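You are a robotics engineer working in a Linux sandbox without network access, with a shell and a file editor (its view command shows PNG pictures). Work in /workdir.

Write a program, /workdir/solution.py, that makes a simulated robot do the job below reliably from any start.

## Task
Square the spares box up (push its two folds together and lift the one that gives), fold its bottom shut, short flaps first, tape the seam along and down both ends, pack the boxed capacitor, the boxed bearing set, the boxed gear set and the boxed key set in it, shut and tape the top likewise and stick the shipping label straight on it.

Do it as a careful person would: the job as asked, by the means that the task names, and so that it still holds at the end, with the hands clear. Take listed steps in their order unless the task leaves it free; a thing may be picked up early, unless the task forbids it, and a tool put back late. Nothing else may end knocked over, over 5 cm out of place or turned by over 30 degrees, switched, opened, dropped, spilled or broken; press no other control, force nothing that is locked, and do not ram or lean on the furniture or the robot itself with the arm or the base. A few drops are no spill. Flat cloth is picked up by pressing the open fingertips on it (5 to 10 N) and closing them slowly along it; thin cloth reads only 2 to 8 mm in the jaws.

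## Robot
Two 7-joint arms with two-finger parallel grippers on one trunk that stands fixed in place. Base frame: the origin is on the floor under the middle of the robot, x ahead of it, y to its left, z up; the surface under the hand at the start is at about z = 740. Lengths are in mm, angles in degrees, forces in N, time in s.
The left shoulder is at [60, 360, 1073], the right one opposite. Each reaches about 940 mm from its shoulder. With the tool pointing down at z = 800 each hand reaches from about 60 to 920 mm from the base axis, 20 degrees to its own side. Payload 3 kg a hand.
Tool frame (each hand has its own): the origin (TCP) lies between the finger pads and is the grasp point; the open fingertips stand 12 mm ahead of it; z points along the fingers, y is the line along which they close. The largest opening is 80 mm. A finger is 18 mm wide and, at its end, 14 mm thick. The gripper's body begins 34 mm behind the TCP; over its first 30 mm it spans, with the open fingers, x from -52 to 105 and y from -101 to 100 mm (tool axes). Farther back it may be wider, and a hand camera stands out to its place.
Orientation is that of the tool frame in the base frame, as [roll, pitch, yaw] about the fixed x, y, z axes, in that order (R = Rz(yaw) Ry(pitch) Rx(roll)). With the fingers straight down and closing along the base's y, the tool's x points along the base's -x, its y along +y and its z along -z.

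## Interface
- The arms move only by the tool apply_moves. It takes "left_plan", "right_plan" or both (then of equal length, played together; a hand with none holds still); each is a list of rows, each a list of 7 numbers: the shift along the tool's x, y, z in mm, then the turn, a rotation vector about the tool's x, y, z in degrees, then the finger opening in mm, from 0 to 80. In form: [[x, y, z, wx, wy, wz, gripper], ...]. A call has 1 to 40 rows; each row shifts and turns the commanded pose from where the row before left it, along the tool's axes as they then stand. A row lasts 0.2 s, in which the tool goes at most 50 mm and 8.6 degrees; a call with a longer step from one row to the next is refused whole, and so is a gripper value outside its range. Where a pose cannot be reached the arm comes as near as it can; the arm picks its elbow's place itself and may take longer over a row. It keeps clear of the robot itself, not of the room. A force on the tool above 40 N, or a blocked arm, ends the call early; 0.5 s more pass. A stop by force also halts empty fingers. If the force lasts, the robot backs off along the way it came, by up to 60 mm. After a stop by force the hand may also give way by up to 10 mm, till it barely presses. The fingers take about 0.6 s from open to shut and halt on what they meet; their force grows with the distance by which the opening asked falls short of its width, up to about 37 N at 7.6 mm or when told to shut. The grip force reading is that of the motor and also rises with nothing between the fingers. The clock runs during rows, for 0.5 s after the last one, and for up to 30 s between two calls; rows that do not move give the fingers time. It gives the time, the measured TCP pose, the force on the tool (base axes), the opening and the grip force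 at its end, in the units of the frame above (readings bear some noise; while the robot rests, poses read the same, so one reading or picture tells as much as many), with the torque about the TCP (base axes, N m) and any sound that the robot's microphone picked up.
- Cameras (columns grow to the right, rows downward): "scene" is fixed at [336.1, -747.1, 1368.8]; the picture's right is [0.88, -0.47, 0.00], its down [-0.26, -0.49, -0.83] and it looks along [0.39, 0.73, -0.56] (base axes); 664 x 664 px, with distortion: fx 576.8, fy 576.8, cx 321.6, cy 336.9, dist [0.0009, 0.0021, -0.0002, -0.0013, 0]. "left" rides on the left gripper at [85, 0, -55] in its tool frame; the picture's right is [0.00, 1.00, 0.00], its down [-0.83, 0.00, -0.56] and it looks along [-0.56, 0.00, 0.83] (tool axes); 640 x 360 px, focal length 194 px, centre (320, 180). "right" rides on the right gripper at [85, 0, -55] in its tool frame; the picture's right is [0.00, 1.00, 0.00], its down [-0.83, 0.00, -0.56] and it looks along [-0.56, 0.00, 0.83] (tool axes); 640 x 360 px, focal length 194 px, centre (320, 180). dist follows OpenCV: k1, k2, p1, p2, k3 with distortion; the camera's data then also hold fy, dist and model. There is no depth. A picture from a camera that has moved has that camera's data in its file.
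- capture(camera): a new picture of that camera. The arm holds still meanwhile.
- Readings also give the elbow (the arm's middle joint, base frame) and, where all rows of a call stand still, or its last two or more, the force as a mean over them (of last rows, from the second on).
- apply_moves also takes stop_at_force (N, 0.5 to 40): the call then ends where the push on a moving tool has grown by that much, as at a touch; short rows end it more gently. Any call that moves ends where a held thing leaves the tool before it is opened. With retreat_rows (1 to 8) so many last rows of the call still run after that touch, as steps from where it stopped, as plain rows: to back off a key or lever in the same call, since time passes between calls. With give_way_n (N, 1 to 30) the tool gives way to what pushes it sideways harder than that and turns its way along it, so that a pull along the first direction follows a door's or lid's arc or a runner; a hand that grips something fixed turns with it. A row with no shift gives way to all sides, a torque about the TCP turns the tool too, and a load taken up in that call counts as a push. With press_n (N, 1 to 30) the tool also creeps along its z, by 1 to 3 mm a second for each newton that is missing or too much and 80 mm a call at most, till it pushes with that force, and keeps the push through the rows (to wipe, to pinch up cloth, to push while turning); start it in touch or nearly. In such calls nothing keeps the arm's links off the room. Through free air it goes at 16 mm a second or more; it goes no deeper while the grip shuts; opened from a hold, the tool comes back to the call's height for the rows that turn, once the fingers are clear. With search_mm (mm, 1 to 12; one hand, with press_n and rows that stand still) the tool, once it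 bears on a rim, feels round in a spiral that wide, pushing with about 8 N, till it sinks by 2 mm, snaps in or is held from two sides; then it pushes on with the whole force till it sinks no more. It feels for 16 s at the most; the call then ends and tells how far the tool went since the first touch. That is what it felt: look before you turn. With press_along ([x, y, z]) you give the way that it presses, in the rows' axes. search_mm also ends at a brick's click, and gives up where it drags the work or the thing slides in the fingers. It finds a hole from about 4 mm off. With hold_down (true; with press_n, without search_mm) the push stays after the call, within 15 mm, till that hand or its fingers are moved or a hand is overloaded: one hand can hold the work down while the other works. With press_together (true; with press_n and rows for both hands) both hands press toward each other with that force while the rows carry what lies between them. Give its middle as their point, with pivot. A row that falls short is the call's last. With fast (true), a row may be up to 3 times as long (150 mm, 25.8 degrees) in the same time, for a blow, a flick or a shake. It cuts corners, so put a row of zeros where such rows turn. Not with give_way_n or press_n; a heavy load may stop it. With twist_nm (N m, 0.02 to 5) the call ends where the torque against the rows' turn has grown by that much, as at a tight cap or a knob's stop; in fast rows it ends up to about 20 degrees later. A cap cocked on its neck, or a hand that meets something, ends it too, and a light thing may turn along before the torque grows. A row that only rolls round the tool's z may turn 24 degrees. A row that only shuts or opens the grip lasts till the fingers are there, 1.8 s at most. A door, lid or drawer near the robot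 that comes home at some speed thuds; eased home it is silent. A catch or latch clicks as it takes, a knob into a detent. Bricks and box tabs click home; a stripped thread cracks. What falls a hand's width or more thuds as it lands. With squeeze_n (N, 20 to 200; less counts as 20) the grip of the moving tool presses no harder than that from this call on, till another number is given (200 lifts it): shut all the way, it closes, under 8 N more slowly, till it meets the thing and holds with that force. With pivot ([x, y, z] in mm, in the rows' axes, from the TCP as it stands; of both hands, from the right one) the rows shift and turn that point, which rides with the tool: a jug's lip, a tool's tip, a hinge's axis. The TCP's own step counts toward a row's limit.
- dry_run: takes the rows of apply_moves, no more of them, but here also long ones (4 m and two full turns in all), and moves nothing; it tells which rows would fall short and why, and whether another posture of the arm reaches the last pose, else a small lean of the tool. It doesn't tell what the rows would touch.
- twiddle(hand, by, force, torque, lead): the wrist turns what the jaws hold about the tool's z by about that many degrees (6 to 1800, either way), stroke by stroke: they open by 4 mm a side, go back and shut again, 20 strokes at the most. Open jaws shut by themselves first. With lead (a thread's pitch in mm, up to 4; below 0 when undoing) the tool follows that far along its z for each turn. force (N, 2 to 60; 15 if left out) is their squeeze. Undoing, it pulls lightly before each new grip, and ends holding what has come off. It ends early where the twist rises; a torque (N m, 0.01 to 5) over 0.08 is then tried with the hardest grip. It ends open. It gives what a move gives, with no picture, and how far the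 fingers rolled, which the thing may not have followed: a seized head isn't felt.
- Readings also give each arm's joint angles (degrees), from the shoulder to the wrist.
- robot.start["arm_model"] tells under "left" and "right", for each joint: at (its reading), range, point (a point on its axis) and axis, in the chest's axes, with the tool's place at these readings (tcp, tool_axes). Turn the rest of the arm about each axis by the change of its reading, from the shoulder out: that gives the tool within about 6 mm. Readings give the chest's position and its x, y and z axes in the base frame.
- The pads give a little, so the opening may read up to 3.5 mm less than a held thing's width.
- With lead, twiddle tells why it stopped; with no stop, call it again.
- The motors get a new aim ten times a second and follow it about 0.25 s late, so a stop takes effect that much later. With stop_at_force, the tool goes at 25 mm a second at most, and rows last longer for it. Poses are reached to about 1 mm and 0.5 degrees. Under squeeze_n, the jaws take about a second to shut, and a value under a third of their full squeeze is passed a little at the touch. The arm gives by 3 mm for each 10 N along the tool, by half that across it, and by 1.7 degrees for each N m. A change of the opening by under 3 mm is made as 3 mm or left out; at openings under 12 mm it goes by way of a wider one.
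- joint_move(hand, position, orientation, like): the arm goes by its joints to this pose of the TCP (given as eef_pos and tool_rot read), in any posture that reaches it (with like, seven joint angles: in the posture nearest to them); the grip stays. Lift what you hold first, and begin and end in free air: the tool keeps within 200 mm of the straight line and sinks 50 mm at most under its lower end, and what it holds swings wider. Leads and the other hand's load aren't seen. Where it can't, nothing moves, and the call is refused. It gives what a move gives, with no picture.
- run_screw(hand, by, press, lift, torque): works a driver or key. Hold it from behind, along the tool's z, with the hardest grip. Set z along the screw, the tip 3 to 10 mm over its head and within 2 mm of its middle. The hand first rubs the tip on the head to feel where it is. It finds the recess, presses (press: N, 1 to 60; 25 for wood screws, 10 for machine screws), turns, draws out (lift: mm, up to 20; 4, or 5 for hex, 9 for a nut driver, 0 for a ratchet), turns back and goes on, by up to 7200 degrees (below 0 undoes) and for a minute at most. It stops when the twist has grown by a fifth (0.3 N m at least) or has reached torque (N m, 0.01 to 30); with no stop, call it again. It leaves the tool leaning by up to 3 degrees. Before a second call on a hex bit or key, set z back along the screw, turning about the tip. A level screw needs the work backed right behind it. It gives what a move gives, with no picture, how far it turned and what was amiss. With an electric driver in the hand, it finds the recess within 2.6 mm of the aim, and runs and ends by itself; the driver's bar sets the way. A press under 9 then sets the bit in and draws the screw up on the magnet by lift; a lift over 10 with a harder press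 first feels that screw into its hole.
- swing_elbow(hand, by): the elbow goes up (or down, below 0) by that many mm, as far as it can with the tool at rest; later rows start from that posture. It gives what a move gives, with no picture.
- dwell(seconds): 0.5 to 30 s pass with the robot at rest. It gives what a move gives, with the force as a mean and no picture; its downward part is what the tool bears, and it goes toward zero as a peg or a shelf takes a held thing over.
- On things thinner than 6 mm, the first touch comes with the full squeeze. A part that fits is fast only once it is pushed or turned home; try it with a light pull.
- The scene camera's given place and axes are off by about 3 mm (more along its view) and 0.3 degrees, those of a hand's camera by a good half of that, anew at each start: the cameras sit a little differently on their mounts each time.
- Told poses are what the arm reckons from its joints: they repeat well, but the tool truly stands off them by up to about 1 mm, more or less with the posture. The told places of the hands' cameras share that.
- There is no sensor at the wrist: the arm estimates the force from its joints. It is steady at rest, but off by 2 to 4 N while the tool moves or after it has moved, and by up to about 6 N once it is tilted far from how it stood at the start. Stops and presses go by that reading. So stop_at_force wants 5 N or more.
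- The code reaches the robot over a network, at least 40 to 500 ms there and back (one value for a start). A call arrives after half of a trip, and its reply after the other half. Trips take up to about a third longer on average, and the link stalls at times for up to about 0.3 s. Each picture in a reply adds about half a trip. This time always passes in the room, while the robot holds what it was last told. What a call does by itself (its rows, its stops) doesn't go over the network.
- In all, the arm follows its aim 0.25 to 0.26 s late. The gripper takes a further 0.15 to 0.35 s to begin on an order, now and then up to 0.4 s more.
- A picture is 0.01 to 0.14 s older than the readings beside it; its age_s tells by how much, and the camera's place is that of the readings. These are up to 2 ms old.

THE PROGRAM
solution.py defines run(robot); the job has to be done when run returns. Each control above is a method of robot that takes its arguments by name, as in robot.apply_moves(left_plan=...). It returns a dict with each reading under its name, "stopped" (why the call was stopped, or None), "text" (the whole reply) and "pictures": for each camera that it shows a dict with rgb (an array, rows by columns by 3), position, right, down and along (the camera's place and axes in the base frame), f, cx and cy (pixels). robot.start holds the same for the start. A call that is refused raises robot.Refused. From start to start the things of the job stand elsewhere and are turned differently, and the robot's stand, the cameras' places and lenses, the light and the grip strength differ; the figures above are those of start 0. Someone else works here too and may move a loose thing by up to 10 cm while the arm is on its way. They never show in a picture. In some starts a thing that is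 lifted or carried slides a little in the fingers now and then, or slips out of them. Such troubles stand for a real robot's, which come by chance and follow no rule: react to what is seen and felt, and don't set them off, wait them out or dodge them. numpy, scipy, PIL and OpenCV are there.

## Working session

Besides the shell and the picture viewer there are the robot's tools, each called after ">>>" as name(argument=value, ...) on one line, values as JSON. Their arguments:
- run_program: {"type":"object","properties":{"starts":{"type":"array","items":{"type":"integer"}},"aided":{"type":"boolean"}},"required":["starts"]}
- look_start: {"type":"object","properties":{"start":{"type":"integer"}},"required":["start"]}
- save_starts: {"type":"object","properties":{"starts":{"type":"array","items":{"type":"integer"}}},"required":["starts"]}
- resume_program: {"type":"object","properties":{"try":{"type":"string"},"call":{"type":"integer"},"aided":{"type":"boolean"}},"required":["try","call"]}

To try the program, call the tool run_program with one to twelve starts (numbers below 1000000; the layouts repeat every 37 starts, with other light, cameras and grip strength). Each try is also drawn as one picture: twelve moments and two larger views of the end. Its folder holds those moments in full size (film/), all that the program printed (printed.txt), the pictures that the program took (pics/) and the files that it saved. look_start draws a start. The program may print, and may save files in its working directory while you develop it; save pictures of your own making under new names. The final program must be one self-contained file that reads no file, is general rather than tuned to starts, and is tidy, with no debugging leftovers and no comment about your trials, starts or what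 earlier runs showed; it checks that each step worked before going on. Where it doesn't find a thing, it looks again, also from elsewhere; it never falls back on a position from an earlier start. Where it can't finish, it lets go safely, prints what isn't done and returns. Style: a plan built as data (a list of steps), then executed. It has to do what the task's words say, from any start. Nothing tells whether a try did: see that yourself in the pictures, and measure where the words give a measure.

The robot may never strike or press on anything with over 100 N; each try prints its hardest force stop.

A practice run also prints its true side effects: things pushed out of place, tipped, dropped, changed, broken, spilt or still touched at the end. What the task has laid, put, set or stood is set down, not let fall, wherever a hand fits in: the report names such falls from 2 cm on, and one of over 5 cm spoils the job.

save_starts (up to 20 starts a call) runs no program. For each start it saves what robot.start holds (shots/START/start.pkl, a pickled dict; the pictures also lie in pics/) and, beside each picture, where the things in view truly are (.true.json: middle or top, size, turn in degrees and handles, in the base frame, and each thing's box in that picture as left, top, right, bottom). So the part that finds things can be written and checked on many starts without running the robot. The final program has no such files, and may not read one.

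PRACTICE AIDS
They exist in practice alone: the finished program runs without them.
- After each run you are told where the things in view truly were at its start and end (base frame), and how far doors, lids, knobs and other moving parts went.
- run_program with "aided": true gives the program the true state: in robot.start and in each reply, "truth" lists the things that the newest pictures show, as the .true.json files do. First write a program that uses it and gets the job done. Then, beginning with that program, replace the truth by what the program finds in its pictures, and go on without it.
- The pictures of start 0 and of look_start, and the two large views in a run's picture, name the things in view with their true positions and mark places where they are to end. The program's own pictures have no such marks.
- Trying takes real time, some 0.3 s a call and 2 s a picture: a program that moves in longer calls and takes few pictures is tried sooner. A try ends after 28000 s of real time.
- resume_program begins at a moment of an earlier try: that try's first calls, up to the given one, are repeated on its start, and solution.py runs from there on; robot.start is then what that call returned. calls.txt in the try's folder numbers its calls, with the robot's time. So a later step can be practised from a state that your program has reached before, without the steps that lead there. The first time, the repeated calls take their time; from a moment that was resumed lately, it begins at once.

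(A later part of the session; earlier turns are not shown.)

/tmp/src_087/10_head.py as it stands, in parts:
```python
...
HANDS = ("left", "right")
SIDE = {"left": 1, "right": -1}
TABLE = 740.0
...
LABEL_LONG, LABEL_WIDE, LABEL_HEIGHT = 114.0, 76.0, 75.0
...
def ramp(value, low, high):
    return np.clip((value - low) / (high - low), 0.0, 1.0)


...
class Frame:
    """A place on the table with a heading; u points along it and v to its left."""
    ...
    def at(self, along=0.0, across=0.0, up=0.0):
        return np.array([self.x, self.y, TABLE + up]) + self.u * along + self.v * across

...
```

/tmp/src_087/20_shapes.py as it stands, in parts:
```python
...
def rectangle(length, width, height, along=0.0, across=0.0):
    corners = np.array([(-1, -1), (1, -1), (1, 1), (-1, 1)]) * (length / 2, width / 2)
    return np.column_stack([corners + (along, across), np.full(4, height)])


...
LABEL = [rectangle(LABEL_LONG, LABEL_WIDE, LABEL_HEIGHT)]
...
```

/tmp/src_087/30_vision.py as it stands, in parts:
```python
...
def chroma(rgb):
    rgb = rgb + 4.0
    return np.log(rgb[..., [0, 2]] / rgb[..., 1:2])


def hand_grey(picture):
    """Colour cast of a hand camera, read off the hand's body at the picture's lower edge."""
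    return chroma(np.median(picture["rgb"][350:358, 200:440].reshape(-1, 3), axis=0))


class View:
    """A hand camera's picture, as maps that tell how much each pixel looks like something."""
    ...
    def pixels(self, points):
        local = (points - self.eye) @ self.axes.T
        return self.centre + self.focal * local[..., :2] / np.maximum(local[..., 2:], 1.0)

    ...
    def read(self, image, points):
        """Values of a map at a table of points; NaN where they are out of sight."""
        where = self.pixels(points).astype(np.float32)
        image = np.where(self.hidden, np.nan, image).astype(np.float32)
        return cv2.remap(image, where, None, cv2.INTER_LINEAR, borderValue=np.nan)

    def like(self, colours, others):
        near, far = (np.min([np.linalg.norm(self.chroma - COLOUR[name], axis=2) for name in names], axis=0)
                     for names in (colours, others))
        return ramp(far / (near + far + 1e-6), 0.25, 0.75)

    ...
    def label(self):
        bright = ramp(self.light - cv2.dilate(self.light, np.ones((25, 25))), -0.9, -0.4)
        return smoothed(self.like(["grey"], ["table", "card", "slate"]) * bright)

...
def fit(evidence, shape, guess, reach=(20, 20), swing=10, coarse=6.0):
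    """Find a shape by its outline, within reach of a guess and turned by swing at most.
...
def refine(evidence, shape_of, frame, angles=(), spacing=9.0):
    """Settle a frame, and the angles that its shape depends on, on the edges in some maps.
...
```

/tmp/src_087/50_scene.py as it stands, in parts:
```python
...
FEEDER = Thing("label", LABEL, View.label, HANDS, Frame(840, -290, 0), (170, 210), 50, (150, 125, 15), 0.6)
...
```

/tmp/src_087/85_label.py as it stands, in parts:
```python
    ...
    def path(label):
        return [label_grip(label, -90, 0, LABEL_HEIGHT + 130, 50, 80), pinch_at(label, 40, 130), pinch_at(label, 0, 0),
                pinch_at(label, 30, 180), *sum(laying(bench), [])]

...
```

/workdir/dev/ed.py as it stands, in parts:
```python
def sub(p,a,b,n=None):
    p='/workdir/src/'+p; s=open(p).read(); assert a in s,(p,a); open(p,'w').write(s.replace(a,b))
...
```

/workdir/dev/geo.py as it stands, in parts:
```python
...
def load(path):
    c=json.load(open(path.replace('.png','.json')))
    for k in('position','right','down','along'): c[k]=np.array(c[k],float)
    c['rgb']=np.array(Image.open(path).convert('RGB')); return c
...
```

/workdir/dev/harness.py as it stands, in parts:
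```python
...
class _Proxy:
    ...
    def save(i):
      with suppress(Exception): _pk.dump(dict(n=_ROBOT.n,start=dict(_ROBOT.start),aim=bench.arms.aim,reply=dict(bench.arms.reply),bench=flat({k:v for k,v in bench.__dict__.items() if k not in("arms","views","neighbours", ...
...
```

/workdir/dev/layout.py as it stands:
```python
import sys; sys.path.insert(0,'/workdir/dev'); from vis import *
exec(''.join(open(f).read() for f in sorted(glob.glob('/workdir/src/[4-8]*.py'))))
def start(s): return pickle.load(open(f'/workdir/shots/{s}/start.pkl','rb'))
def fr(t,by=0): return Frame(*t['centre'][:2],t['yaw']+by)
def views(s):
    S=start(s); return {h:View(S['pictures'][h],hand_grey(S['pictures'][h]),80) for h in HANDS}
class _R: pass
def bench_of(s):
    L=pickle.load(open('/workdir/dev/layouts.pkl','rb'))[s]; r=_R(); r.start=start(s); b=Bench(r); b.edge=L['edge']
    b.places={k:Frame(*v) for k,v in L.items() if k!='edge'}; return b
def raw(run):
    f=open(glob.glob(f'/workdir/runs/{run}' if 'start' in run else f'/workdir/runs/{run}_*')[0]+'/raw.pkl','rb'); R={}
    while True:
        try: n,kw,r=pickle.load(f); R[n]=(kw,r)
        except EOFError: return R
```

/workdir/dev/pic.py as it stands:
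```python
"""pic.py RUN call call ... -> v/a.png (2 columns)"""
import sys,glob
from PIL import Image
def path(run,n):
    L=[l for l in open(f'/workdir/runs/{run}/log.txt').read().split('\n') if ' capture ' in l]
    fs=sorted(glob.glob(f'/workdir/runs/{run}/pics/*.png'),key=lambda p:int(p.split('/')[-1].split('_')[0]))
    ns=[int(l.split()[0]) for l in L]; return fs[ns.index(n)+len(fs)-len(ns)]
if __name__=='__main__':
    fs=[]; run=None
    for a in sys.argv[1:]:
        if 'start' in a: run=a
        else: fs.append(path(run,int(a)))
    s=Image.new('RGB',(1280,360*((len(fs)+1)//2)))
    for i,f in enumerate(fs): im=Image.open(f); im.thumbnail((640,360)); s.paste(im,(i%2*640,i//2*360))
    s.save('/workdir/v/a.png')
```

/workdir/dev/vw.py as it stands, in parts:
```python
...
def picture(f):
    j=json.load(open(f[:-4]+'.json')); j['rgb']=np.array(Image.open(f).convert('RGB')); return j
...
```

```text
truly, at the end (base frame, mm): spares box middle [545.0, 71.0, 792.0], turned -179.0 degrees; shipping label middle [543.0, 119.0, 845.0], turned -90.0 degrees; spares box front top flap middle [544.0, 109.0, 843.0], turned to 90.3 degrees (shut 90.0, open 0.0); spares box back top flap middle [542.0, 186.0, 843.0], turned to 90.2 degrees (shut 90.0, open 0.0); spares box right top flap middle [469.0, 146.0, 839.0], turned to 90.0 degrees (shut 90.0, open 0.0); spares box left top flap middle [617.0, 149.0, 839.0], turned to 90.0 degrees (shut 90.0, open 0.0); spares box back wall middle [541.0, 224.0, 792.0], turned to 90.2 degrees (shut 90.0, open 0.0); spares box right wall middle [431.0, 146.0, 792.0], turned to 89.8 degrees (shut 90.0, open 0.0); spares box left wall middle [655.0, 150.0, 792.0], turned to 89.8 degrees (shut 90.0, open 0.0); spares box back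 bottom flap middle [542.0, 186.0, 742.0], turned to 90.0 degrees (shut 90.0, open 0.0); picking board middle [664.0, 421.0, 746.0], turned 112.0 degrees
truly, parts that move: spares box left bottom flap turns from 90 (shut) to 0 (open) degrees: 0 at the start, -2 to 114.7 on the way, 89.7 at the end; spares box front bottom flap turns from 90 (shut) to 0 (open) degrees: 0 at the start, -0.8 to 90.3 on the way, 90 at the end; spares box back bottom flap turns from 90 (shut) to 0 (open) degrees: 0 at the start, -9.4 to 90.3 on the way, 90 at the end; spares box left wall turns from 90 (shut) to 0 (open) degrees: 2 at the start, 2 to 135 on the way, 89.8 at the end; spares box left top flap turns from 90 (shut) to 0 (open) degrees: 0 at the start, 0 to 114.5 on the way, 90 at the end; spares box back wall turns from 90 (shut) to 0 (open) degrees: 178 at the start, 45 to 178 on the way, 90.2 at the end; spares box front top flap turns from 90 (shut) to 0 (open) degrees: 0 at the start, -60.3 to 90.3 on the way, 90.3 at the end; spares box back top flap turns from 90 (shut) to 0 (open) degrees: 0 at the start, -60.3 to 90.3 on the way, 90.2 at the end
pack the bearing set: the left hand stopped (stopped in row 6 (left hand): the held thing left the tool; the commanded pose is now the measured one)
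pack the bearing set: the left hand stopped (stopped in row 5 (left hand): the held thing left the tool; the commanded pose is now the measured one)
The box is packed, taped and labelled.

start 164: the program ran to its end; ended at 1265 s after 471 calls; force stops 0; side effects: none; picture: runs/087_start164/film.png
truly, at the start (base frame, mm): spares box middle [675.0, 11.0, 742.0], turned -133.0 degrees; boxed capacitor middle [573.0, 406.0, 767.0], turned -104.0 degrees; spares box inside top [643.0, 41.0, 818.0], turned -133.0 degrees; boxed bearing set middle [548.0, 307.0, 766.0], turned -99.0 degrees; boxed gear set middle [676.0, 382.0, 769.0], turned -109.0 degrees; boxed key set middle [660.0, 281.0, 765.0], turned -93.0 degrees; shipping label middle [876.0, -267.0, 815.0], turned -125.0 degrees; spares box back bottom flap middle [508.0, -39.0, 751.0], turned to 0.0 degrees (shut 90.0, open 0.0); spares box right bottom flap middle [487.0, -67.0, 744.0], turned to -0.0 degrees (shut 90.0, open 0.0); spares box back wall middle [573.0, -99.0, 751.0], turned to 178.0 degrees (shut 90.0, open 0.0); spares box back top flap middle [638.0, -160.0, 751.0], turned to 0.0 degrees (shut 90.0, open 0.0); spares box front bottom flap middle [610.0, 71.0, 742.0], turned to 0.0 degrees (shut 90.0, open 0.0); spares box left bottom flap middle [637.0, 94.0, 748.0], turned to 0.0 degrees (shut 90.0, open 0.0); picking board middle [617.0, 345.0, 746.0], turned -102.0 degrees; spares box left wall middle [699.0, 36.0, 748.0], turned to 2.0 degrees (shut 90.0, open 0.0); spares box front top flap middle [740.0, -50.0, 742.0], turned to 0.0 degrees (shut 90.0, open 0.0)
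truly, at the end (base frame, mm): spares box middle [566.0, -31.0, 792.0], turned -175.0 degrees; shipping label middle [560.0, 14.0, 845.0], turned -85.0 degrees; spares box back top flap middle [555.0, 84.0, 843.0], turned to 90.2 degrees (shut 90.0, open 0.0); spares box front top flap middle [563.0, 7.0, 843.0], turned to 90.3 degrees (shut 90.0, open 0.0); spares box right top flap middle [485.0, 39.0, 839.0], turned to 90.0 degrees (shut 90.0, open 0.0); spares box left top flap middle [632.0, 53.0, 839.0], turned to 90.0 degrees (shut 90.0, open 0.0); spares box back wall middle [551.0, 122.0, 792.0], turned to 90.4 degrees (shut 90.0, open 0.0); spares box right wall middle [447.0, 35.0, 792.0], turned to 89.6 degrees (shut 90.0, open 0.0); spares box left wall middle [670.0, 56.0, 792.0], turned to 89.6 degrees (shut 90.0, open 0.0); spares box back bottom flap middle [555.0, 84.0, 742.0], turned to 90.0 degrees (shut 90.0, open 0.0); picking board middle [617.0, 345.0, 746.0], turned -102.0 degrees
truly, parts that move: spares box back bottom flap turns from 90 (shut) to 0 (open) degrees: 0 at the start, -10.1 to 90.3 on the way, 90 at the end; spares box right bottom flap turns from 90 (shut) to 0 (open) degrees: -0 at the start, -2.1 to 114.6 on the way, 89.7 at the end; spares box back wall turns from 90 (shut) to 0 (open) degrees: 178 at the start, 46.6 to 178 on the way, 90.4 at the end; spares box back top flap turns from 90 (shut) to 0 (open) degrees: 0 at the start, -61 to 90.3 on the way, 90.2 at the end; spares box front bottom flap turns from 90 (shut) to 0 (open) degrees: 0 at the start, -0.5 to 90.3 on the way, 90 at the end; spares box left bottom flap turns from 90 (shut) to 0 (open) degrees: 0 at the start, -1 to 115.2 on the way, 89.7 at the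 end; spares box left wall turns from 90 (shut) to 0 (open) degrees: 2 at the start, 2 to 133.4 on the way, 89.6 at the end; spares box front top flap turns from 90 (shut) to 0 (open) degrees: 0 at the start, -60.8 to 90.3 on the way, 90.3 at the end
pack the key set: the right hand stopped (stopped in row 1 (left hand): the held thing left the tool; the commanded pose is now the measured one)
The box is packed, taped and labelled.

start 167: the program ran to its end; ended at 1146 s after 488 calls; force stops 0; side effects: none; picture: runs/087_start167/film.png
truly, at the start (base frame, mm): spares box middle [604.0, -53.0, 742.0], turned -108.0 degrees; boxed capacitor middle [739.0, 406.0, 767.0], turned 145.0 degrees; spares box inside top [562.0, -39.0, 818.0], turned -108.0 degrees; boxed bearing set middle [656.0, 464.0, 766.0], turned 150.0 degrees; boxed gear set middle [681.0, 318.0, 769.0], turned 140.0 degrees; boxed key set middle [592.0, 368.0, 765.0], turned 157.0 degrees; shipping label middle [837.0, -269.0, 815.0], turned -90.0 degrees; picking board middle [667.0, 386.0, 746.0], turned 148.0 degrees; spares box back top flap middle [643.0, -222.0, 751.0], turned to 0.0 degrees (shut 90.0, open 0.0); spares box right top flap middle [629.0, -255.0, 744.0], turned to -0.0 degrees (shut 90.0, open 0.0); spares box back wall middle [559.0, -195.0, 751.0], turned to 178.0 degrees (shut 90.0, open 0.0); spares box right wall middle [548.0, -229.0, 744.0], turned to 2.0 degrees (shut 90.0, open 0.0); spares box front top flap middle [689.0, -80.0, 742.0], turned to 0.0 degrees (shut 90.0, open 0.0); label feeder middle [863.0, -269.0, 777.0], turned -90.0 degrees; red tape gun middle [603.0, -432.0, 769.0], turned -11.0 degrees; spares box left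 top flap middle [696.0, -45.0, 748.0], turned to 0.0 degrees (shut 90.0, open 0.0)
truly, at the end (base frame, mm): spares box middle [593.0, -27.0, 792.0], turned -177.0 degrees; shipping label middle [588.0, 19.0, 845.0], turned -88.0 degrees; spares box front top flap middle [592.0, 11.0, 843.0], turned to 90.3 degrees (shut 90.0, open 0.0); spares box back top flap middle [588.0, 88.0, 843.0], turned to 90.3 degrees (shut 90.0, open 0.0); spares box right top flap middle [516.0, 47.0, 839.0], turned to 90.0 degrees (shut 90.0, open 0.0); spares box left top flap middle [663.0, 53.0, 839.0], turned to 90.0 degrees (shut 90.0, open 0.0); spares box back wall middle [586.0, 127.0, 792.0], turned to 90.1 degrees (shut 90.0, open 0.0); spares box right wall middle [478.0, 45.0, 792.0], turned to 89.9 degrees (shut 90.0, open 0.0); spares box left wall middle [702.0, 55.0, 792.0], turned to 89.9 degrees (shut 90.0, open 0.0); spares box front bottom flap middle [592.0, 11.0, 742.0], turned to 90.0 degrees (shut 90.0, open 0.0); picking board middle [668.0, 386.0, 746.0], turned 148.0 degrees
truly, parts that move: spares box back top flap turns from 90 (shut) to 0 (open) degrees: 0 at the start, -61.4 to 90.3 on the way, 90.3 at the end; spares box right top flap turns from 90 (shut) to 0 (open) degrees: -0 at the start, -1.3 to 114.5 on the way, 90 at the end; spares box back wall turns from 90 (shut) to 0 (open) degrees: 178 at the start, 45.4 to 178 on the way, 90.1 at the end; spares box right wall turns from 90 (shut) to 0 (open) degrees: 2 at the start, 2 to 134.6 on the way, 89.9 at the end; spares box front top flap turns from 90 (shut) to 0 (open) degrees: 0 at the start, -61.3 to 90.3 on the way, 90.3 at the end; spares box left top flap turns from 90 (shut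) to 0 (open) degrees: 0 at the start, 0 to 114.8 on the way, 90 at the end; spares box right bottom flap turns from 90 (shut) to 0 (open) degrees: -0 at the start, -0.5 to 114.6 on the way, 89.7 at the end; spares box back bottom flap turns from 90 (shut) to 0 (open) degrees: 0 at the start, -9.5 to 90.3 on the way, 90 at the end
pack the key set: the left hand stopped (stopped in row 11 (left hand): the held thing left the tool; the commanded pose is now the measured one)
The box is packed, taped and labelled.
```

```bash
cd /workdir; md5sum solution.py; diff -r src /tmp/src_087 && echo same; ls runs/087_start152 | head; cat runs/087_start152/printed.txt; tail -45 runs/087_start152/calls.txt | cut -c1-200; ls runs/087_start152/pics | tail -24
```

```text
bb005854c415abaaf859a8f1dacf47f1  solution.py
same
calls.txt
film
film.png
pics
printed.txt
solution.py
tape the top: the right hand stopped (stopped in row 5 (right hand): the held thing left the tool; the commanded pose is now the measured one)
peel the label off: the label is not to be seen
peel the label off: the label is not to be seen
peel the label off: the label is not to be seen
Not done: peel the label off; stick the label on
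519 1135.2 s capture
520 1135.4 s capture
521 1139.5 s joint_move
522 1141.1 s apply_moves
523 1141.3 s capture
524 1142.7 s apply_moves
525 1146.1 s joint_move
526 1147.7 s apply_moves
527 1147.8 s capture
528 1148.1 s capture
529 1148.5 s capture
530 1152.1 s apply_moves
531 1156.0 s joint_move
532 1157.6 s apply_moves
533 1157.8 s capture
534 1159.1 s apply_moves
535 1162.5 s joint_move
536 1166.0 s apply_moves
537 1166.1 s capture
538 1166.3 s capture
539 1170.4 s joint_move
540 1172.0 s apply_moves
541 1172.2 s capture
542 1173.5 s apply_moves
543 1176.9 s joint_move
544 1178.3 s apply_moves
545 1178.5 s capture
546 1178.7 s capture
547 1182.8 s joint_move
548 1184.5 s apply_moves
549 1184.6 s capture
550 1185.9 s apply_moves
551 1189.3 s joint_move
552 1190.8 s apply_moves
553 1190.9 s capture
554 1191.1 s capture
555 1195.2 s joint_move
556 1196.8 s apply_moves
557 1197.0 s capture
558 1198.3 s apply_moves
559 1201.8 s joint_move
560 1203.2 s apply_moves
561 1203.4 s capture
562 1203.7 s capture
563 1204.0 s capture
595_left.json
595_left.png
596_right.json
596_right.png
599_right.json
599_right.png
603_left.json
603_left.png
604_right.json
604_right.png
607_right.json
607_right.png
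611_left.json
611_left.png
612_right.json
612_right.png
615_right.json
615_right.png
619_left.json
619_left.png
620_right.json
620_right.png
621_right.json
621_right.png
```

View /workdir/runs/087_start152/film.png

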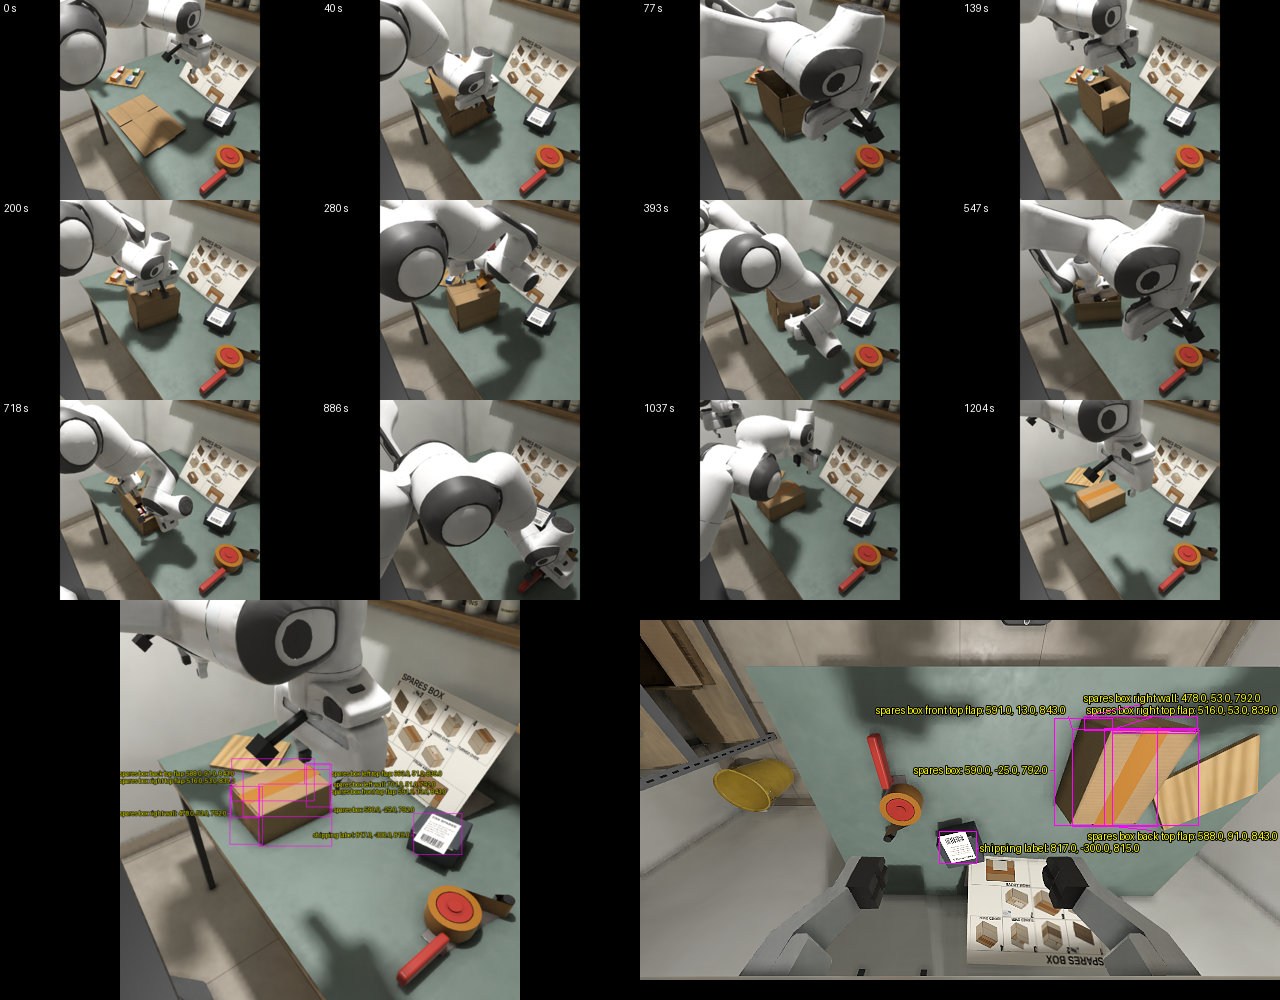

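```bash
cd /workdir; cat dev/vw.py; sed -n '/^class View/,/^def blobs/p' src/30_vision.py; sed -n '/^def fit/,/^def refine/p' src/30_vision.py; ls runs/087_start152/pics | head -8
```

```text
"""view(run, call) -> View, using the sources"""
import sys,glob,json,pickle; sys.path.insert(0,'/workdir/dev')
import numpy as np
from PIL import Image
from layout import raw,start,truth
from pic import path
exec(''.join(open(f).read() for f in sorted(glob.glob(__import__('os').environ.get('SRC','/workdir/src')+'/*.py'))))
def picture(f):
    j=json.load(open(f[:-4]+'.json')); j['rgb']=np.array(Image.open(f).convert('RGB')); return j
_R={}
def view(run,n):
    f=path(run,n); hand='left' if 'left' in f.split('/')[-1] else 'right'
    if run not in _R: _R[run]=raw(run),pickle.load(open(sorted(glob.glob(f'/workdir/runs/{run}/state_*.pkl'))[0],'rb'))['start']
    R,S=_R[run]; w=R[max(k for k in R if k<=n)][1][hand+'_width']
    return View(picture(f),hand_grey(S['pictures'][hand]),w)
def state(run,i):
    st=pickle.load(open(f'/workdir/runs/{run}/state_{i}.pkl','rb'))
    def back(v): return Load(*v[1:]) if isinstance(v,tuple) and v[:1]==('Load',) else globals()[v[0]](*v[1:]) if isinstance(v,tuple) and v[:1] in(('Frame',),('Form',),('Stance',)) else {k:back(x) for k,x in v.items()} if isinstance(v,dict) else v
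    class R: start=st['start']
    b=Bench(R); b.__dict__.update(back(st['bench'])); b.arms.aim=st['aim']; b.arms.reply=st['reply']; return b
class View:
    """A hand camera's picture, as maps that tell how much each pixel looks like something."""

    def __init__(self, picture, grey, opening):
        self.eye = np.array(picture["position"], float)
        self.axes = np.array([picture[key] for key in ("right", "down", "along")], float)
        self.focal, self.centre = picture["f"], np.array([picture["cx"], picture["cy"]], float)
        rgb = cv2.GaussianBlur(picture["rgb"].astype(np.float32), (0, 0), 0.6)
        self.chroma = (chroma(rgb) - grey).astype(np.float32)
        self.warmth = self.chroma[..., 0] - self.chroma[..., 1]
        self.light = np.log(rgb.mean(axis=2) + 4.0)
        rows, columns = np.indices(self.light.shape)
        off = np.abs(columns - self.centre[0]) - 0.95 * opening
        self.hidden = (rows > 340) | ((rows > 228) & (off > -10) & (off < 45 + (rows - 228)))
        self.hidden[[0, -1]] = self.hidden[:, [0, -1]] = True

    def pixels(self, points):
        local = (points - self.eye) @ self.axes.T
        return self.centre + self.focal * local[..., :2] / np.maximum(local[..., 2:], 1.0)

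    def points(self, pixels, height):
        """Where the rays through some pixels meet the level plane at a height above the table."""
        rays = (pixels - self.centre) / self.focal @ self.axes[:2] + self.axes[2]
        return self.eye + rays * (TABLE + height - self.eye[2]) / np.minimum(rays[..., 2:], -1e-3)

    def read(self, image, points):
        """Values of a map at a table of points; NaN where they are out of sight."""
        where = self.pixels(points).astype(np.float32)
        image = np.where(self.hidden, np.nan, image).astype(np.float32)
        return cv2.remap(image, where, None, cv2.INTER_LINEAR, borderValue=np.nan)

    def like(self, colours, others):
        near, far = (np.min([np.linalg.norm(self.chroma - COLOUR[name], axis=2) for name in names], axis=0)
                     for names in (colours, others))
        return ramp(far / (near + far + 1e-6), 0.25, 0.75)

    def only(self, colour):
        return self.like([colour], [name for name in COLOUR if name != colour])

    def card(self):
        return ramp(self.warmth, 0.06, 0.36) - ramp(self.warmth, 0.75, 1.0)

    def red(self):
        return self.like(["red"], ["table", "card", "tape", "orange"])

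    def gun(self):
        return self.like(["red", "tape", "orange"], ["table", "card", "grey", "slate"])

    def tinted(self, colour, margin=0.1):
        """The hue of a boxed part, where it stands out by a margin, with the white print on it filled in."""
        hue = unit(np.array(COLOUR[colour]))

        def strength(chroma):
            return chroma @ hue - 1.5 * np.abs(chroma @ (hue[1], -hue[0]))

        plain = max(strength(np.array(COLOUR[name])) for name in ("grey", "table", "card", "slate"))
        coloured = ramp(strength(self.chroma) - plain - margin, 0, 0.2)
        return cv2.morphologyEx(coloured.astype(np.float32), cv2.MORPH_CLOSE, np.ones((7, 7)))

    def label(self):
        bright = ramp(self.light - cv2.dilate(self.light, np.ones((25, 25))), -0.9, -0.4)
        return smoothed(self.like(["grey"], ["table", "card", "slate"]) * bright)

    def carton(self, colour, by_card=True):
        """A boxed part of a colour, with its white labels.

        Away from card and wood, print that looks like these counts too, and the glare on the dark table is taken off.
        """
        own = ["grey", colour] + ["card"] * (not by_card)
        others = [name for name in COLOUR if name not in (*own, "slate", "tape")]
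        image = smoothed(np.maximum(self.like(own, others), self.tinted(colour)))
        return image if by_card else cv2.erode(image, cv2.getStructuringElement(cv2.MORPH_ELLIPSE, (5, 5)))


def smoothed(image):
    """A map without its narrow gaps and its thin lines."""
    image = cv2.morphologyEx(image.astype(np.float32), cv2.MORPH_CLOSE, np.ones((3, 3)))
    return cv2.morphologyEx(image, cv2.MORPH_OPEN, np.ones((3, 3)))


def edge_points(shape, spacing):
    """Points along all edges of a shape, and the directions of these edges."""
    starts = np.vstack(shape)
    edges = np.vstack([np.roll(polygon, 1, axis=0) for polygon in shape]) - starts
    counts = np.ceil(np.linalg.norm(edges, axis=1) / spacing - 1e-6).astype(int)
    shares = np.concatenate([(np.arange(count) + 0.5) / count for count in counts])
    starts, edges = np.repeat(starts, counts, axis=0), np.repeat(edges, counts, axis=0)
    return starts + edges * shares[:, None], edges


def outline(view, shape, frame, spacing):
    """Which edge points of a shape a view sees on its outline, and the way inward from them."""
    cover = np.zeros(view.light.shape, np.uint8)
    eye, fills = frame.local(view.eye), [1] * len(shape)
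    if isinstance(shape, Screened):
        fills[-1:] = [0] * int(shape.hides_from(eye))
    for polygon, fill in zip(shape, fills):
        corners = view.pixels(frame.place(polygon)).clip(-2e3, 2e3)
        cv2.fillConvexPoly(cover, np.round(corners * 16).astype(np.int32), fill, shift=4)
    points, edges = edge_points(shape, spacing)
    rays = points - eye
    normals = unit(np.cross(edges, rays) + 1e-9)
    probe = normals * 2.0 * np.linalg.norm(rays, axis=1, keepdims=True) / view.focal
    ahead, behind = view.read(cover, frame.place([points + probe, points - probe]))
    keep = np.abs(ahead - behind) > 0.6
    return keep, normals[keep] * np.sign(ahead - behind)[keep, None]


def contrast(view, image, pairs, poses):
    """For each pose (x, y, yaw), the summed fall of a map from inner to outer points."""
    sums = []
    for chunk in np.array_split(poses, len(poses) // 4000 + 1):
        x, y, c, s = chunk[:, :1], chunk[:, 1:2], cos(chunk[:, 2:]), sin(chunk[:, 2:])
        inner, outer = (view.read(image, np.stack(np.broadcast_arrays(
            x + c * a - s * b, y + s * a + c * b, TABLE + z), axis=-1)) for a, b, z in pairs.transpose(0, 2, 1))
        sums.append(np.nansum(np.clip(inner - outer, -1, 1), axis=1))
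    return np.concatenate(sums)


def fit(evidence, shape, guess, reach=(20, 20), swing=10, coarse=6.0):
    """Find a shape by its outline, within reach of a guess and turned by swing at most.

    evidence is a list of (view, map). Returns the frame and the share of the outline that fits.
    """
    radius = max(np.hypot(*polygon[:, :2].T).max() for polygon in shape)
    pitch = coarse
    while True:
        angle = np.degrees(pitch / radius)
        ranges = [np.arange(-(span // size), span // size + 1) * size
                  for span, size in zip((*reach, swing), (pitch, pitch, angle))]
        poses = np.stack(np.meshgrid(*ranges), axis=-1).reshape(-1, 3) + (guess.x, guess.y, guess.yaw)
        total, count = np.zeros(len(poses)), 0
        for view, image in evidence:
            pixel = np.linalg.norm(guess.at() - view.eye) / view.focal
            spacing = radius / (6 if pitch == coarse else 16)
            keep, inward = outline(view, shape, guess, spacing)
            if keep.any():
                points, gap = edge_points(shape, spacing)[0][keep], inward * max(pitch, 2 * pixel)
                total += contrast(view, image, np.stack([points + gap, points - gap]), poses)
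                count += keep.sum()
        if count < 8:
            return guess, 0.0
        guess, quality = Frame(*poses[total.argmax()]), total.max() / count
        if pitch < 2.5:
            return guess, quality
        reach, swing, pitch = (1.6 * pitch, 1.6 * pitch), 1.6 * angle, pitch / 2


def edge_distance(image):
    """For each pixel of a map, how many pixels it lies inside (or, below zero, outside) its patches."""
    mask = (cv2.resize(image, None, fx=2, fy=2) > 0.5).astype(np.uint8)
    inside, outside = (cv2.distanceTransform(part, cv2.DIST_L2, 5) for part in (mask, 1 - mask))
    return cv2.resize(inside - outside - (mask - 0.5), None, fx=0.5, fy=0.5, interpolation=cv2.INTER_AREA) / 2


def refine(evidence, shape_of, frame, angles=(), spacing=9.0):
    """Settle a frame, and the angles that its shape depends on, on the edges in some maps.

    Returns both, and the share of the outline that then lies on an edge.
    """
    fields = [(view, edge_distance(image)) for view, image in evidence]
    first = values = np.array([*astuple(frame), *angles])

    def misses(values):
        points = Frame(*values[:3]).place(edge_points(shape_of(*values[3:]), spacing)[0])
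        return np.concatenate([map_coordinates(field, view.pixels(points[keep]).T[::-1], order=1, mode="nearest")
                               for (view, field), keep in zip(fields, keeps)] + [(values - first) / 25])

    for _ in range(2):
        keeps = [outline(view, shape_of(*values[3:]), Frame(*values[:3]), spacing)[0] for view, _ in fields]
        values = least_squares(misses, values, loss="cauchy", f_scale=1.5, max_nfev=15, bounds=(first - 45, first + 45),
                               diff_step=0.1 / np.maximum(np.abs(values), 1e-3)).x
    return Frame(*values[:3]), values[3:], np.mean(np.exp(-(misses(values) / 2.5) ** 2))


def match(evidence, stance, form, guess, reach, swing, coarse):
    """Place, stance, form and quality of the opened box, starting from a guess of its form and place."""
    frame, _ = fit(evidence, stance.shape(form), guess, (reach, reach), swing, coarse)
    frame, angles, quality = refine(evidence, lambda *angles: stance.shape(Form(*angles)), frame, astuple(form))
    return frame, stance, Form(*angles), quality


def table_edge(view):
    """x of the table's front edge."""
    xs, ys = np.arange(250.0, 650.0, 2.0), view.eye[1] + np.arange(-300.0, 300.0, 10.0)
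    grid = np.stack(np.broadcast_arrays(xs[:, None], ys, TABLE), axis=-1)
    seen = np.nan_to_num(view.read(view.only("table"), grid)).mean(axis=1)
    return xs[np.argmax(seen > 0.5 * seen.max())]


def slot_side(views, frame):
    """Above zero if the slots between the upper flaps of the flat box lie toward -u."""
    across = np.r_[-118:-60:4, 62:120:4]
    depth = np.zeros(2)
    for view in views:
        for i, side in enumerate((-1, 1)):
            grid = np.array([[frame.at(side * along, b, 9) for b in across] for along in range(23, 48)])
            light = view.read(view.light, grid)
            dips = np.median(light, axis=0) - light.min(axis=0)
            depth[i] += np.nansum(dips)
    return depth[0] - depth[1]


def blobs(view, image, height, least):
def fit(evidence, shape, guess, reach=(20, 20), swing=10, coarse=6.0):
    """Find a shape by its outline, within reach of a guess and turned by swing at most.

    evidence is a list of (view, map). Returns the frame and the share of the outline that fits.
    """
    radius = max(np.hypot(*polygon[:, :2].T).max() for polygon in shape)
    pitch = coarse
    while True:
        angle = np.degrees(pitch / radius)
        ranges = [np.arange(-(span // size), span // size + 1) * size
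                  for span, size in zip((*reach, swing), (pitch, pitch, angle))]
        poses = np.stack(np.meshgrid(*ranges), axis=-1).reshape(-1, 3) + (guess.x, guess.y, guess.yaw)
        total, count = np.zeros(len(poses)), 0
        for view, image in evidence:
            pixel = np.linalg.norm(guess.at() - view.eye) / view.focal
            spacing = radius / (6 if pitch == coarse else 16)
            keep, inward = outline(view, shape, guess, spacing)
            if keep.any():
                points, gap = edge_points(shape, spacing)[0][keep], inward * max(pitch, 2 * pixel)
                total += contrast(view, image, np.stack([points + gap, points - gap]), poses)
                count += keep.sum()
        if count < 8:
            return guess, 0.0
        guess, quality = Frame(*poses[total.argmax()]), total.max() / count
        if pitch < 2.5:
            return guess, quality
        reach, swing, pitch = (1.6 * pitch, 1.6 * pitch), 1.6 * angle, pitch / 2


def edge_distance(image):
    """For each pixel of a map, how many pixels it lies inside (or, below zero, outside) its patches."""
    mask = (cv2.resize(image, None, fx=2, fy=2) > 0.5).astype(np.uint8)
    inside, outside = (cv2.distanceTransform(part, cv2.DIST_L2, 5) for part in (mask, 1 - mask))
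    return cv2.resize(inside - outside - (mask - 0.5), None, fx=0.5, fy=0.5, interpolation=cv2.INTER_AREA) / 2


def refine(evidence, shape_of, frame, angles=(), spacing=9.0):
000_left.json
000_left.png
000_right.json
000_right.png
000_scene.json
000_scene.png
002_left.json
002_left.png
```

View /workdir/runs/087_start152/pics/615_right.png

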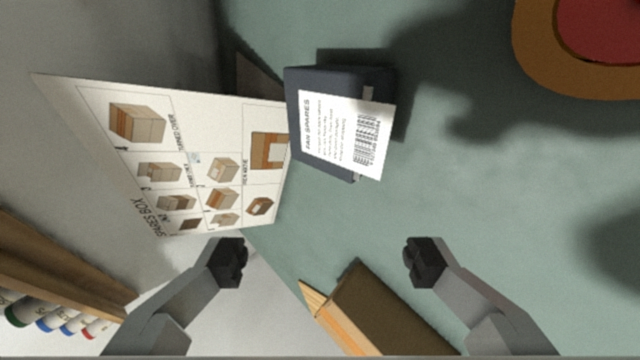

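```bash
cd /workdir; cat > /tmp/lb.py <<'E'
exec(open('/workdir/dev/vw.py').read())
d='/workdir/runs/087_start152/pics/'
g=hand_grey(picture(d+'000_right.png')); print('grey',g)
T=Frame(817,-300,18); out=[]
for n in (615,607,599):
    v=View(picture(d+f'{n}_right.png'),g,80); im=v.label()
    f,q=fit([(v,im)],LABEL,T,(120,120),45,8); f2,_,q2=refine([(v,im)],lambda:LABEL,f,spacing=5)
    print(n,np.round(astuple(f),1),round(q,2),np.round(astuple(f2),1),round(q2,2))
    if n==615:
        for name,(x,y) in dict(label=(345,150),label2=(385,120),table=(400,170),table2=(370,195),table3=(480,220),feeder=(330,80),leaf=(230,115)).items():
            print(name,np.round(v.chroma[y-2:y+3,x-2:x+3].mean((0,1)),3),round(v.light[y-2:y+3,x-2:x+3].mean(),2))
        out=[im,v.like(["grey"],["table","card","slate"])]
Image.fromarray((np.hstack(out)*255).astype(np.uint8)).save('/workdir/v/a.png')
E
python3 /tmp/lb.py; grep -n -A8 "^def hand_grey\|^def chroma" src/30_vision.py; grep -n "label()" src/*.py | cut -c1-150
```

```text
grey [ 0.  -0.1]
615 [ 815. -304.   18.] 0.45 [ 814.8 -305.3   17.8] 0.91
label [-0.   0.1] 5.55
label2 [-0.  0.] 5.44
table [-0.1  0. ] 5.0
table2 [-0.1  0. ] 4.99
table3 [-0.1  0. ] 5.05
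feeder [-0.1  0.1] 4.49
leaf [0. 0.] 5.43
607 [ 817. -304.   18.] 0.53 [ 815.1 -305.2   17.5] 0.87
599 [ 817.  -304.    16.3] 0.45 [ 815.  -305.9   17.7] 0.9
3:def chroma(rgb):
4-    rgb = rgb + 4.0
5-    return np.log(rgb[..., [0, 2]] / rgb[..., 1:2])
6-
7-
8:def hand_grey(picture):
9-    """Colour cast of a hand camera, read off the hand's body at the picture's lower edge."""
10-    return chroma(np.median(picture["rgb"][350:358, 200:440].reshape(-1, 3), axis=0))
11-
12-
13-class View:
14-    """A hand camera's picture, as maps that tell how much each pixel looks like something."""
15-
16-    def __init__(self, picture, grey, opening):
src/85_label.py:47:    _, quality = fit([(view, view.label())], LABEL, bench.places[FEEDER.name], (110, 110), 30, 8)
src/85_label.py:87:    evidence = [(view, view.label()) for view in bench.views]
```

View /workdir/v/a.png

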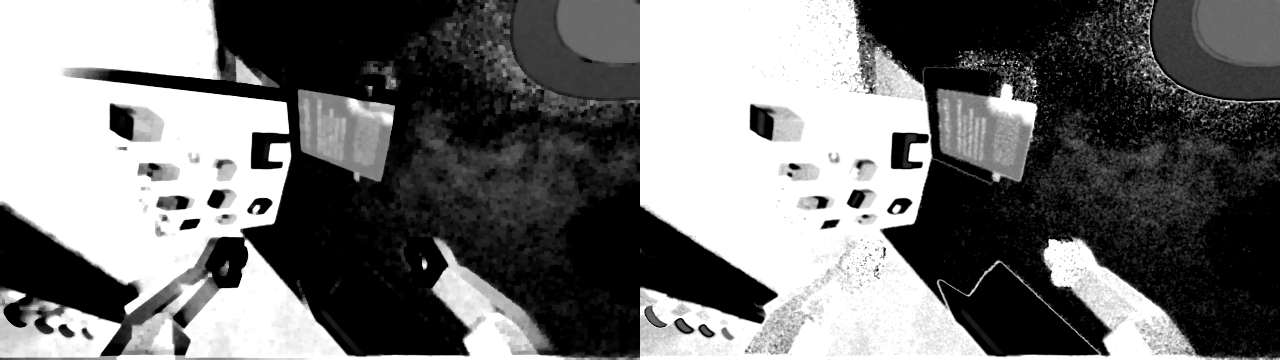

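```bash
cd /workdir; python3 - <<'E'
import sys; sys.path.insert(0,'dev')
from ed import sub
sub('30_vision.py','''        self.chroma = (chroma(rgb) - grey).astype(np.float32)
''','''        overexposed = ramp(rgb.min(axis=2, keepdims=True), 230, 252)
        self.chroma = (chroma(rgb) - grey * (1 - overexposed)).astype(np.float32)
''')
E
cat > /tmp/lb2.py <<'E'
exec(open('/workdir/dev/vw.py').read())
import re
L=pickle.load(open('/workdir/dev/layouts.pkl','rb'))
for d in sorted(sum([glob.glob(f'/workdir/runs/{r}_*') for r in ('080','082','084','087')],[])):
    s=int(d.split('start')[1]); T=Frame(*L[s%37]['label']); g={h:hand_grey(picture(f'{d}/pics/000_{h}.png')) for h in HANDS}
    files=sorted(glob.glob(d+'/pics/*.png')); files=[f for f in files if 'scene' not in f]
    V=lambda f:View(picture(f),g['left' if 'left' in f[-12:] else 'right'],80)
    q0=fit([(v,v.label()) for v in map(V,files[2:4])],LABEL,FEEDER.region,FEEDER.reach,FEEDER.swing,12)[1]
    line=f"{d[-12:].strip('/')} high {q0:.2f} close"
    near=[f for f in files[-9:] if 'right' in f[-12:] and np.linalg.norm(np.array(json.load(open(f[:-4]+'.json'))['position'])-T.at(up=75))<330]
    for f in near[:3]:
        v=V(f); ev=[(v,v.label())]; fr,q=fit(ev,LABEL,T,(110,110),30,8); r=refine(ev,lambda:LABEL,fr,spacing=5)[0]
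        line+=f" {q:.2f}({r.x-T.x:.0f},{r.y-T.y:.0f},{r.yaw-T.yaw:.0f})"
    vs=[V(f) for f in files[-2:]]; c=(vs[0].eye+vs[1].eye)/2; sh=[rectangle(LABEL_LONG,LABEL_WIDE,105.)]
    line+=f" lid {fit([(v,v.label()) for v in vs],sh,Frame(c[0]+25,c[1],0),(70,70),45)[1]:.2f}"
    print(line)
E
(SRC=/tmp/src_087 OMP_NUM_THREADS=1 python3 /tmp/lb2.py > /tmp/o1.txt &) ; OMP_NUM_THREADS=1 python3 /tmp/lb2.py > /tmp/o2.txt; sleep 8; paste -d'|' /tmp/o1.txt <(cut -d' ' -f2- /tmp/o2.txt) | sed 's/start//; s/high //g; s/close //g; s/-0/0/g'
```

```text
080_101 0.98 0.95(1,-2,0) 0.18(119,34,-27) lid 0.91|0.98 0.95(1,-2,0) 0.18(119,34,-27) lid 0.91
080_108 0.98 0.97(-1,1,-1) 0.97(0,0,0) 0.22(70,97,-35) lid 0.90|0.98 0.97(-1,1,-1) 0.97(0,0,0) 0.22(70,97,-35) lid 0.90
080_110 0.94 0.92(1,-1,0) 0.21(116,-31,2) lid 0.74|0.96 0.97(1,-1,0) 0.21(116,-31,2) lid 0.93
080_41 0.99 0.97(-3,4,-1) lid 0.02|0.99 0.97(-3,4,-1) lid 0.02
080_46 0.96 0.99(-3,0,0) 0.95(0,-1,0) 0.28(102,94,14) lid 0.92|0.96 0.99(-3,0,0) 0.95(0,-1,0) 0.28(102,94,14) lid 0.92
080_50 0.79 lid 0.03|0.80 lid 0.03
080_55 0.97 lid 0.06|0.98 lid 0.06
080_58 0.95 0.98(1,3,0) 0.95(2,0,0) 0.95(4,2,0) lid 0.90|0.95 0.98(1,3,0) 0.95(2,0,0) 0.95(4,2,0) lid 0.91
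080_60 0.98 0.99(-3,-3,-1) 0.95(-2,0,-1) 0.25(105,60,46) lid 0.94|0.98 0.99(-3,-3,-1) 0.95(-2,0,-1) 0.25(105,60,46) lid 0.94
080_63 0.98 0.90(1,1,0) 0.16(124,27,-21) lid 0.96|0.98 0.90(1,1,0) 0.16(124,27,-21) lid 0.96
080_74 0.98 0.90(1,-1,0) 0.29(110,95,17) lid 0.95|0.99 0.91(1,-1,0) 0.29(110,95,17) lid 0.95
080_93 0.98 0.91(4,0,-1) 0.18(135,45,14) lid 0.85|0.99 0.91(4,0,-1) 0.18(135,45,14) lid 0.85
082_105 0.97 lid 0.20|0.97 lid 0.20
082_75 0.98 0.00(0,0,0) 0.95(-3,1,0) 0.22(105,16,9) lid 0.94|0.98 0.00(0,0,0) 0.95(-3,1,0) 0.22(105,16,9) lid 0.94
082_76 1.00 0.96(1,-2,0) 0.19(101,20,-14) lid 0.93|1.00 0.96(1,-2,0) 0.19(101,20,-14) lid 0.93
082_77 0.95 0.86(1,-3,0) 0.27(12,22,0) lid 0.89|0.95 0.86(1,-3,0) 0.27(12,22,0) lid 0.90
082_78 0.91 0.96(1,1,-1) 0.21(112,76,28) lid 0.89|0.98 0.96(1,1,-1) 0.21(112,76,28) lid 0.93
082_79 0.91 0.96(-3,5,0) 0.91(3,1,0) 0.21(120,-16,-57) lid 0.93|0.91 0.96(-3,5,0) 0.91(3,1,0) 0.21(120,-16,-57) lid 0.93
082_83 0.98 0.00(2,1,0) 0.93(2,0,0) 0.29(106,95,15) lid 0.91|0.98 0.00(2,1,0) 0.94(2,0,0) 0.29(106,95,15) lid 0.92
082_87 0.99 0.98(1,-6,0) 0.94(-1,-4,0) 0.17(114,31,-23) lid 0.91|0.99 0.98(1,-6,0) 0.94(-1,-4,0) 0.17(114,31,-23) lid 0.91
082_88 0.97 0.00(-1,-4,0) 0.91(0,1,0) 0.23(22,16,2) lid 0.94|0.97 0.00(-1,-4,0) 0.91(0,1,0) 0.23(22,16,2) lid 0.94
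082_91 0.97 lid 0.23|0.98 lid 0.23
082_92 0.99 lid 0.01|0.99 lid 0.01
082_95 0.94 lid 0.05|0.94 lid 0.05
084_111 0.95 0.61(2,2,0) 0.33(117,102,17) lid 0.87|0.97 0.93(2,2,0) 0.33(117,102,17) lid 0.95
084_113 0.98 0.94(-3,-1,-1) 0.27(111,4,16) lid 0.92|0.98 0.94(-3,-1,-1) 0.27(111,4,16) lid 0.92
084_116 0.99 0.99(-1,0,0) 0.96(1,0,0) 0.21(117,-15,-57) lid 0.92|0.99 0.99(-1,0,0) 0.96(1,0,0) 0.21(117,-15,-57) lid 0.92
084_120 0.89 0.00(0,0,0) 0.83(-1,-1,0) 0.30(90,93,4) lid 0.70|0.90 0.00(0,0,0) 0.86(-1,-1,0) 0.30(90,93,4) lid 0.83
084_124 0.97 0.86(-1,2,0) 0.93(0,2,0) 0.24(118,17,10) lid 0.84|0.97 0.93(-1,2,0) 0.94(0,2,0) 0.24(118,17,10) lid 0.84
084_125 0.84 0.71(0,-2,0) 0.74(-3,-2,1) 0.25(110,59,-3) lid 0.91|0.84 0.71(0,-2,0) 0.84(-3,-2,1) 0.25(110,59,-3) lid 0.94
084_128 0.95 0.00(0,0,0) 0.93(2,2,0) 0.19(120,31,-10) lid 0.92|0.95 0.00(0,0,0) 0.93(2,2,0) 0.19(120,31,-10) lid 0.92
084_129 0.98 0.97(0,4,0) 0.94(3,1,0) 0.20(85,51,0) lid 0.92|0.98 0.97(0,4,0) 0.94(3,1,0) 0.20(85,51,0) lid 0.92
084_132 0.96 lid 0.09|0.96 lid 0.09
084_142 0.97 0.00(0,0,0) 0.84(2,-1,0) 0.17(142,16,10) lid 0.88|0.97 0.00(0,0,0) 0.94(2,-1,0) 0.17(142,16,10) lid 0.93
084_144 0.87 0.76(1,3,1) 0.83(2,-2,0) 0.33(86,93,5) lid 0.81|0.94 0.96(1,3,1) 0.96(2,-2,0) 0.33(86,93,5) lid 0.93
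084_145 0.96 0.96(-1,-1,0) 0.27(80,81,-1) lid 0.92|0.96 0.96(-1,-1,0) 0.27(80,81,-1) lid 0.92
087_149 0.87 0.00(0,0,0) 0.92(-2,0,0) 0.28(111,14,9) lid 0.93|0.87 0.00(0,0,0) 0.92(-2,0,0) 0.28(111,14,9) lid 0.93
087_151 0.97 0.95(0,-4,0) 0.29(71,97,-3) lid 0.83|0.98 0.95(0,-4,0) 0.29(71,97,-3) lid 0.88
087_152 0.75 0.53(-2,-5,-1) 0.45(-2,-5,0) lid 0.07|0.93 0.84(-2,-5,-1) 0.85(-2,-5,0) lid 0.07
087_154 0.92 0.55(-2,0,0) 0.59(1,3,-1) 0.60(1,3,-1) lid 0.90|0.98 0.99(-3,0,-1) 0.93(0,3,-1) 0.93(0,3,-1) lid 0.92
087_155 0.89 0.00(0,0,0) 0.92(3,-2,0) 0.18(109,-42,-77) lid 0.88|0.89 0.00(0,0,0) 0.92(3,-2,0) 0.18(109,-42,-77) lid 0.89
087_156 0.81 0.79(-1,2,0) 0.80(0,1,0) 0.20(118,-6,-20) lid 0.84|0.97 0.79(-1,2,0) 0.80(0,1,0) 0.20(118,-6,-20) lid 0.94
087_158 0.82 0.82(0,0,0) 0.19(97,56,-77) lid 0.62|0.87 0.82(0,0,0) 0.19(97,56,-77) lid 0.64
087_159 0.98 0.96(0,-3,0) 0.27(105,57,1) lid 0.86|0.99 0.96(0,-3,0) 0.27(105,57,1) lid 0.88
087_160 0.95 0.94(1,-2,0) 0.24(-81,-8,0) lid 0.92|0.95 0.94(1,-2,0) 0.24(-81,-8,0) lid 0.92
087_163 0.98 0.98(2,-6,0) 0.96(-1,-3,0) 0.21(122,-15,-28) lid 0.95|0.98 0.98(2,-6,0) 0.96(-1,-3,0) 0.21(122,-15,-28) lid 0.95
087_164 0.98 0.96(3,-3,0) 0.26(98,19,-56) lid 0.93|0.98 0.96(3,-3,0) 0.26(98,19,-56) lid 0.93
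087_167 0.97 0.86(1,1,0) 0.23(115,42,13) lid 0.93|0.97 0.86(1,1,0) 0.23(115,42,13) lid 0.93
```

```bash
cd /workdir; cat > dev/verify.py <<'E'
"""verify.py RUN...: per try, the last look into the open box and the last look at the finished box -> v/a.png"""
exec(open('/workdir/dev/vw.py').read())
from PIL import ImageDraw
tiles=[]
def crop(f,half,size):
    p=picture(f); v=View(p,np.zeros(2),80); hand='left' if 'left' in f[-12:] else 'right'
    c=v.eye*(1,1,0)+Z*(TABLE+60)-SIDE[hand]*210*Y+25*X; x,y=v.pixels(c)
    return Image.fromarray(p['rgb']).crop((int(x-half),int(y-half),int(x+half),int(y+half))).resize((size,size),Image.LANCZOS)
for d in sorted(sum([glob.glob(f'/workdir/runs/{r}*') for r in sys.argv[1:]],[])):
    F=[f for f in sorted(glob.glob(d+'/pics/*.png'),key=lambda f:int(f.split('/')[-1].split('_')[0])) if 'scene' not in f]
    J=[json.load(open(f[:-4]+'.json')) for f in F]
    lone=[i for i in range(1,len(F)-2) if 'right' in F[i][-12:] and 'left' in F[i-1][-12:] and J[i-1]['position'][2]<1060 and abs(J[i]['position'][2]-1165)<12
          and 'left' in F[i+1][-12:] and abs(J[i+1]['position'][2]-1165)<12 and J[i-1]['position'][1]>-60 and i<len(F)-12]
    t=Image.new('RGB',(640,160)); i=lone[-1] if lone else len(F)-3
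    for k,f in enumerate((F[i+1],F[i+2],F[-2],F[-1])): t.paste(crop(f,85,160),(160*k,0))
    ImageDraw.Draw(t).text((2,2),d.split('/')[-1],fill='yellow'); tiles.append(t)
out=Image.new('RGB',(1290,162*((len(tiles)+1)//2)),'white')
for k,t in enumerate(tiles): out.paste(t,(650*(k%2),162*(k//2)))
out.save('/workdir/v/a.png')
E
python3 dev/verify.py 087
```

```text
(no output)
```

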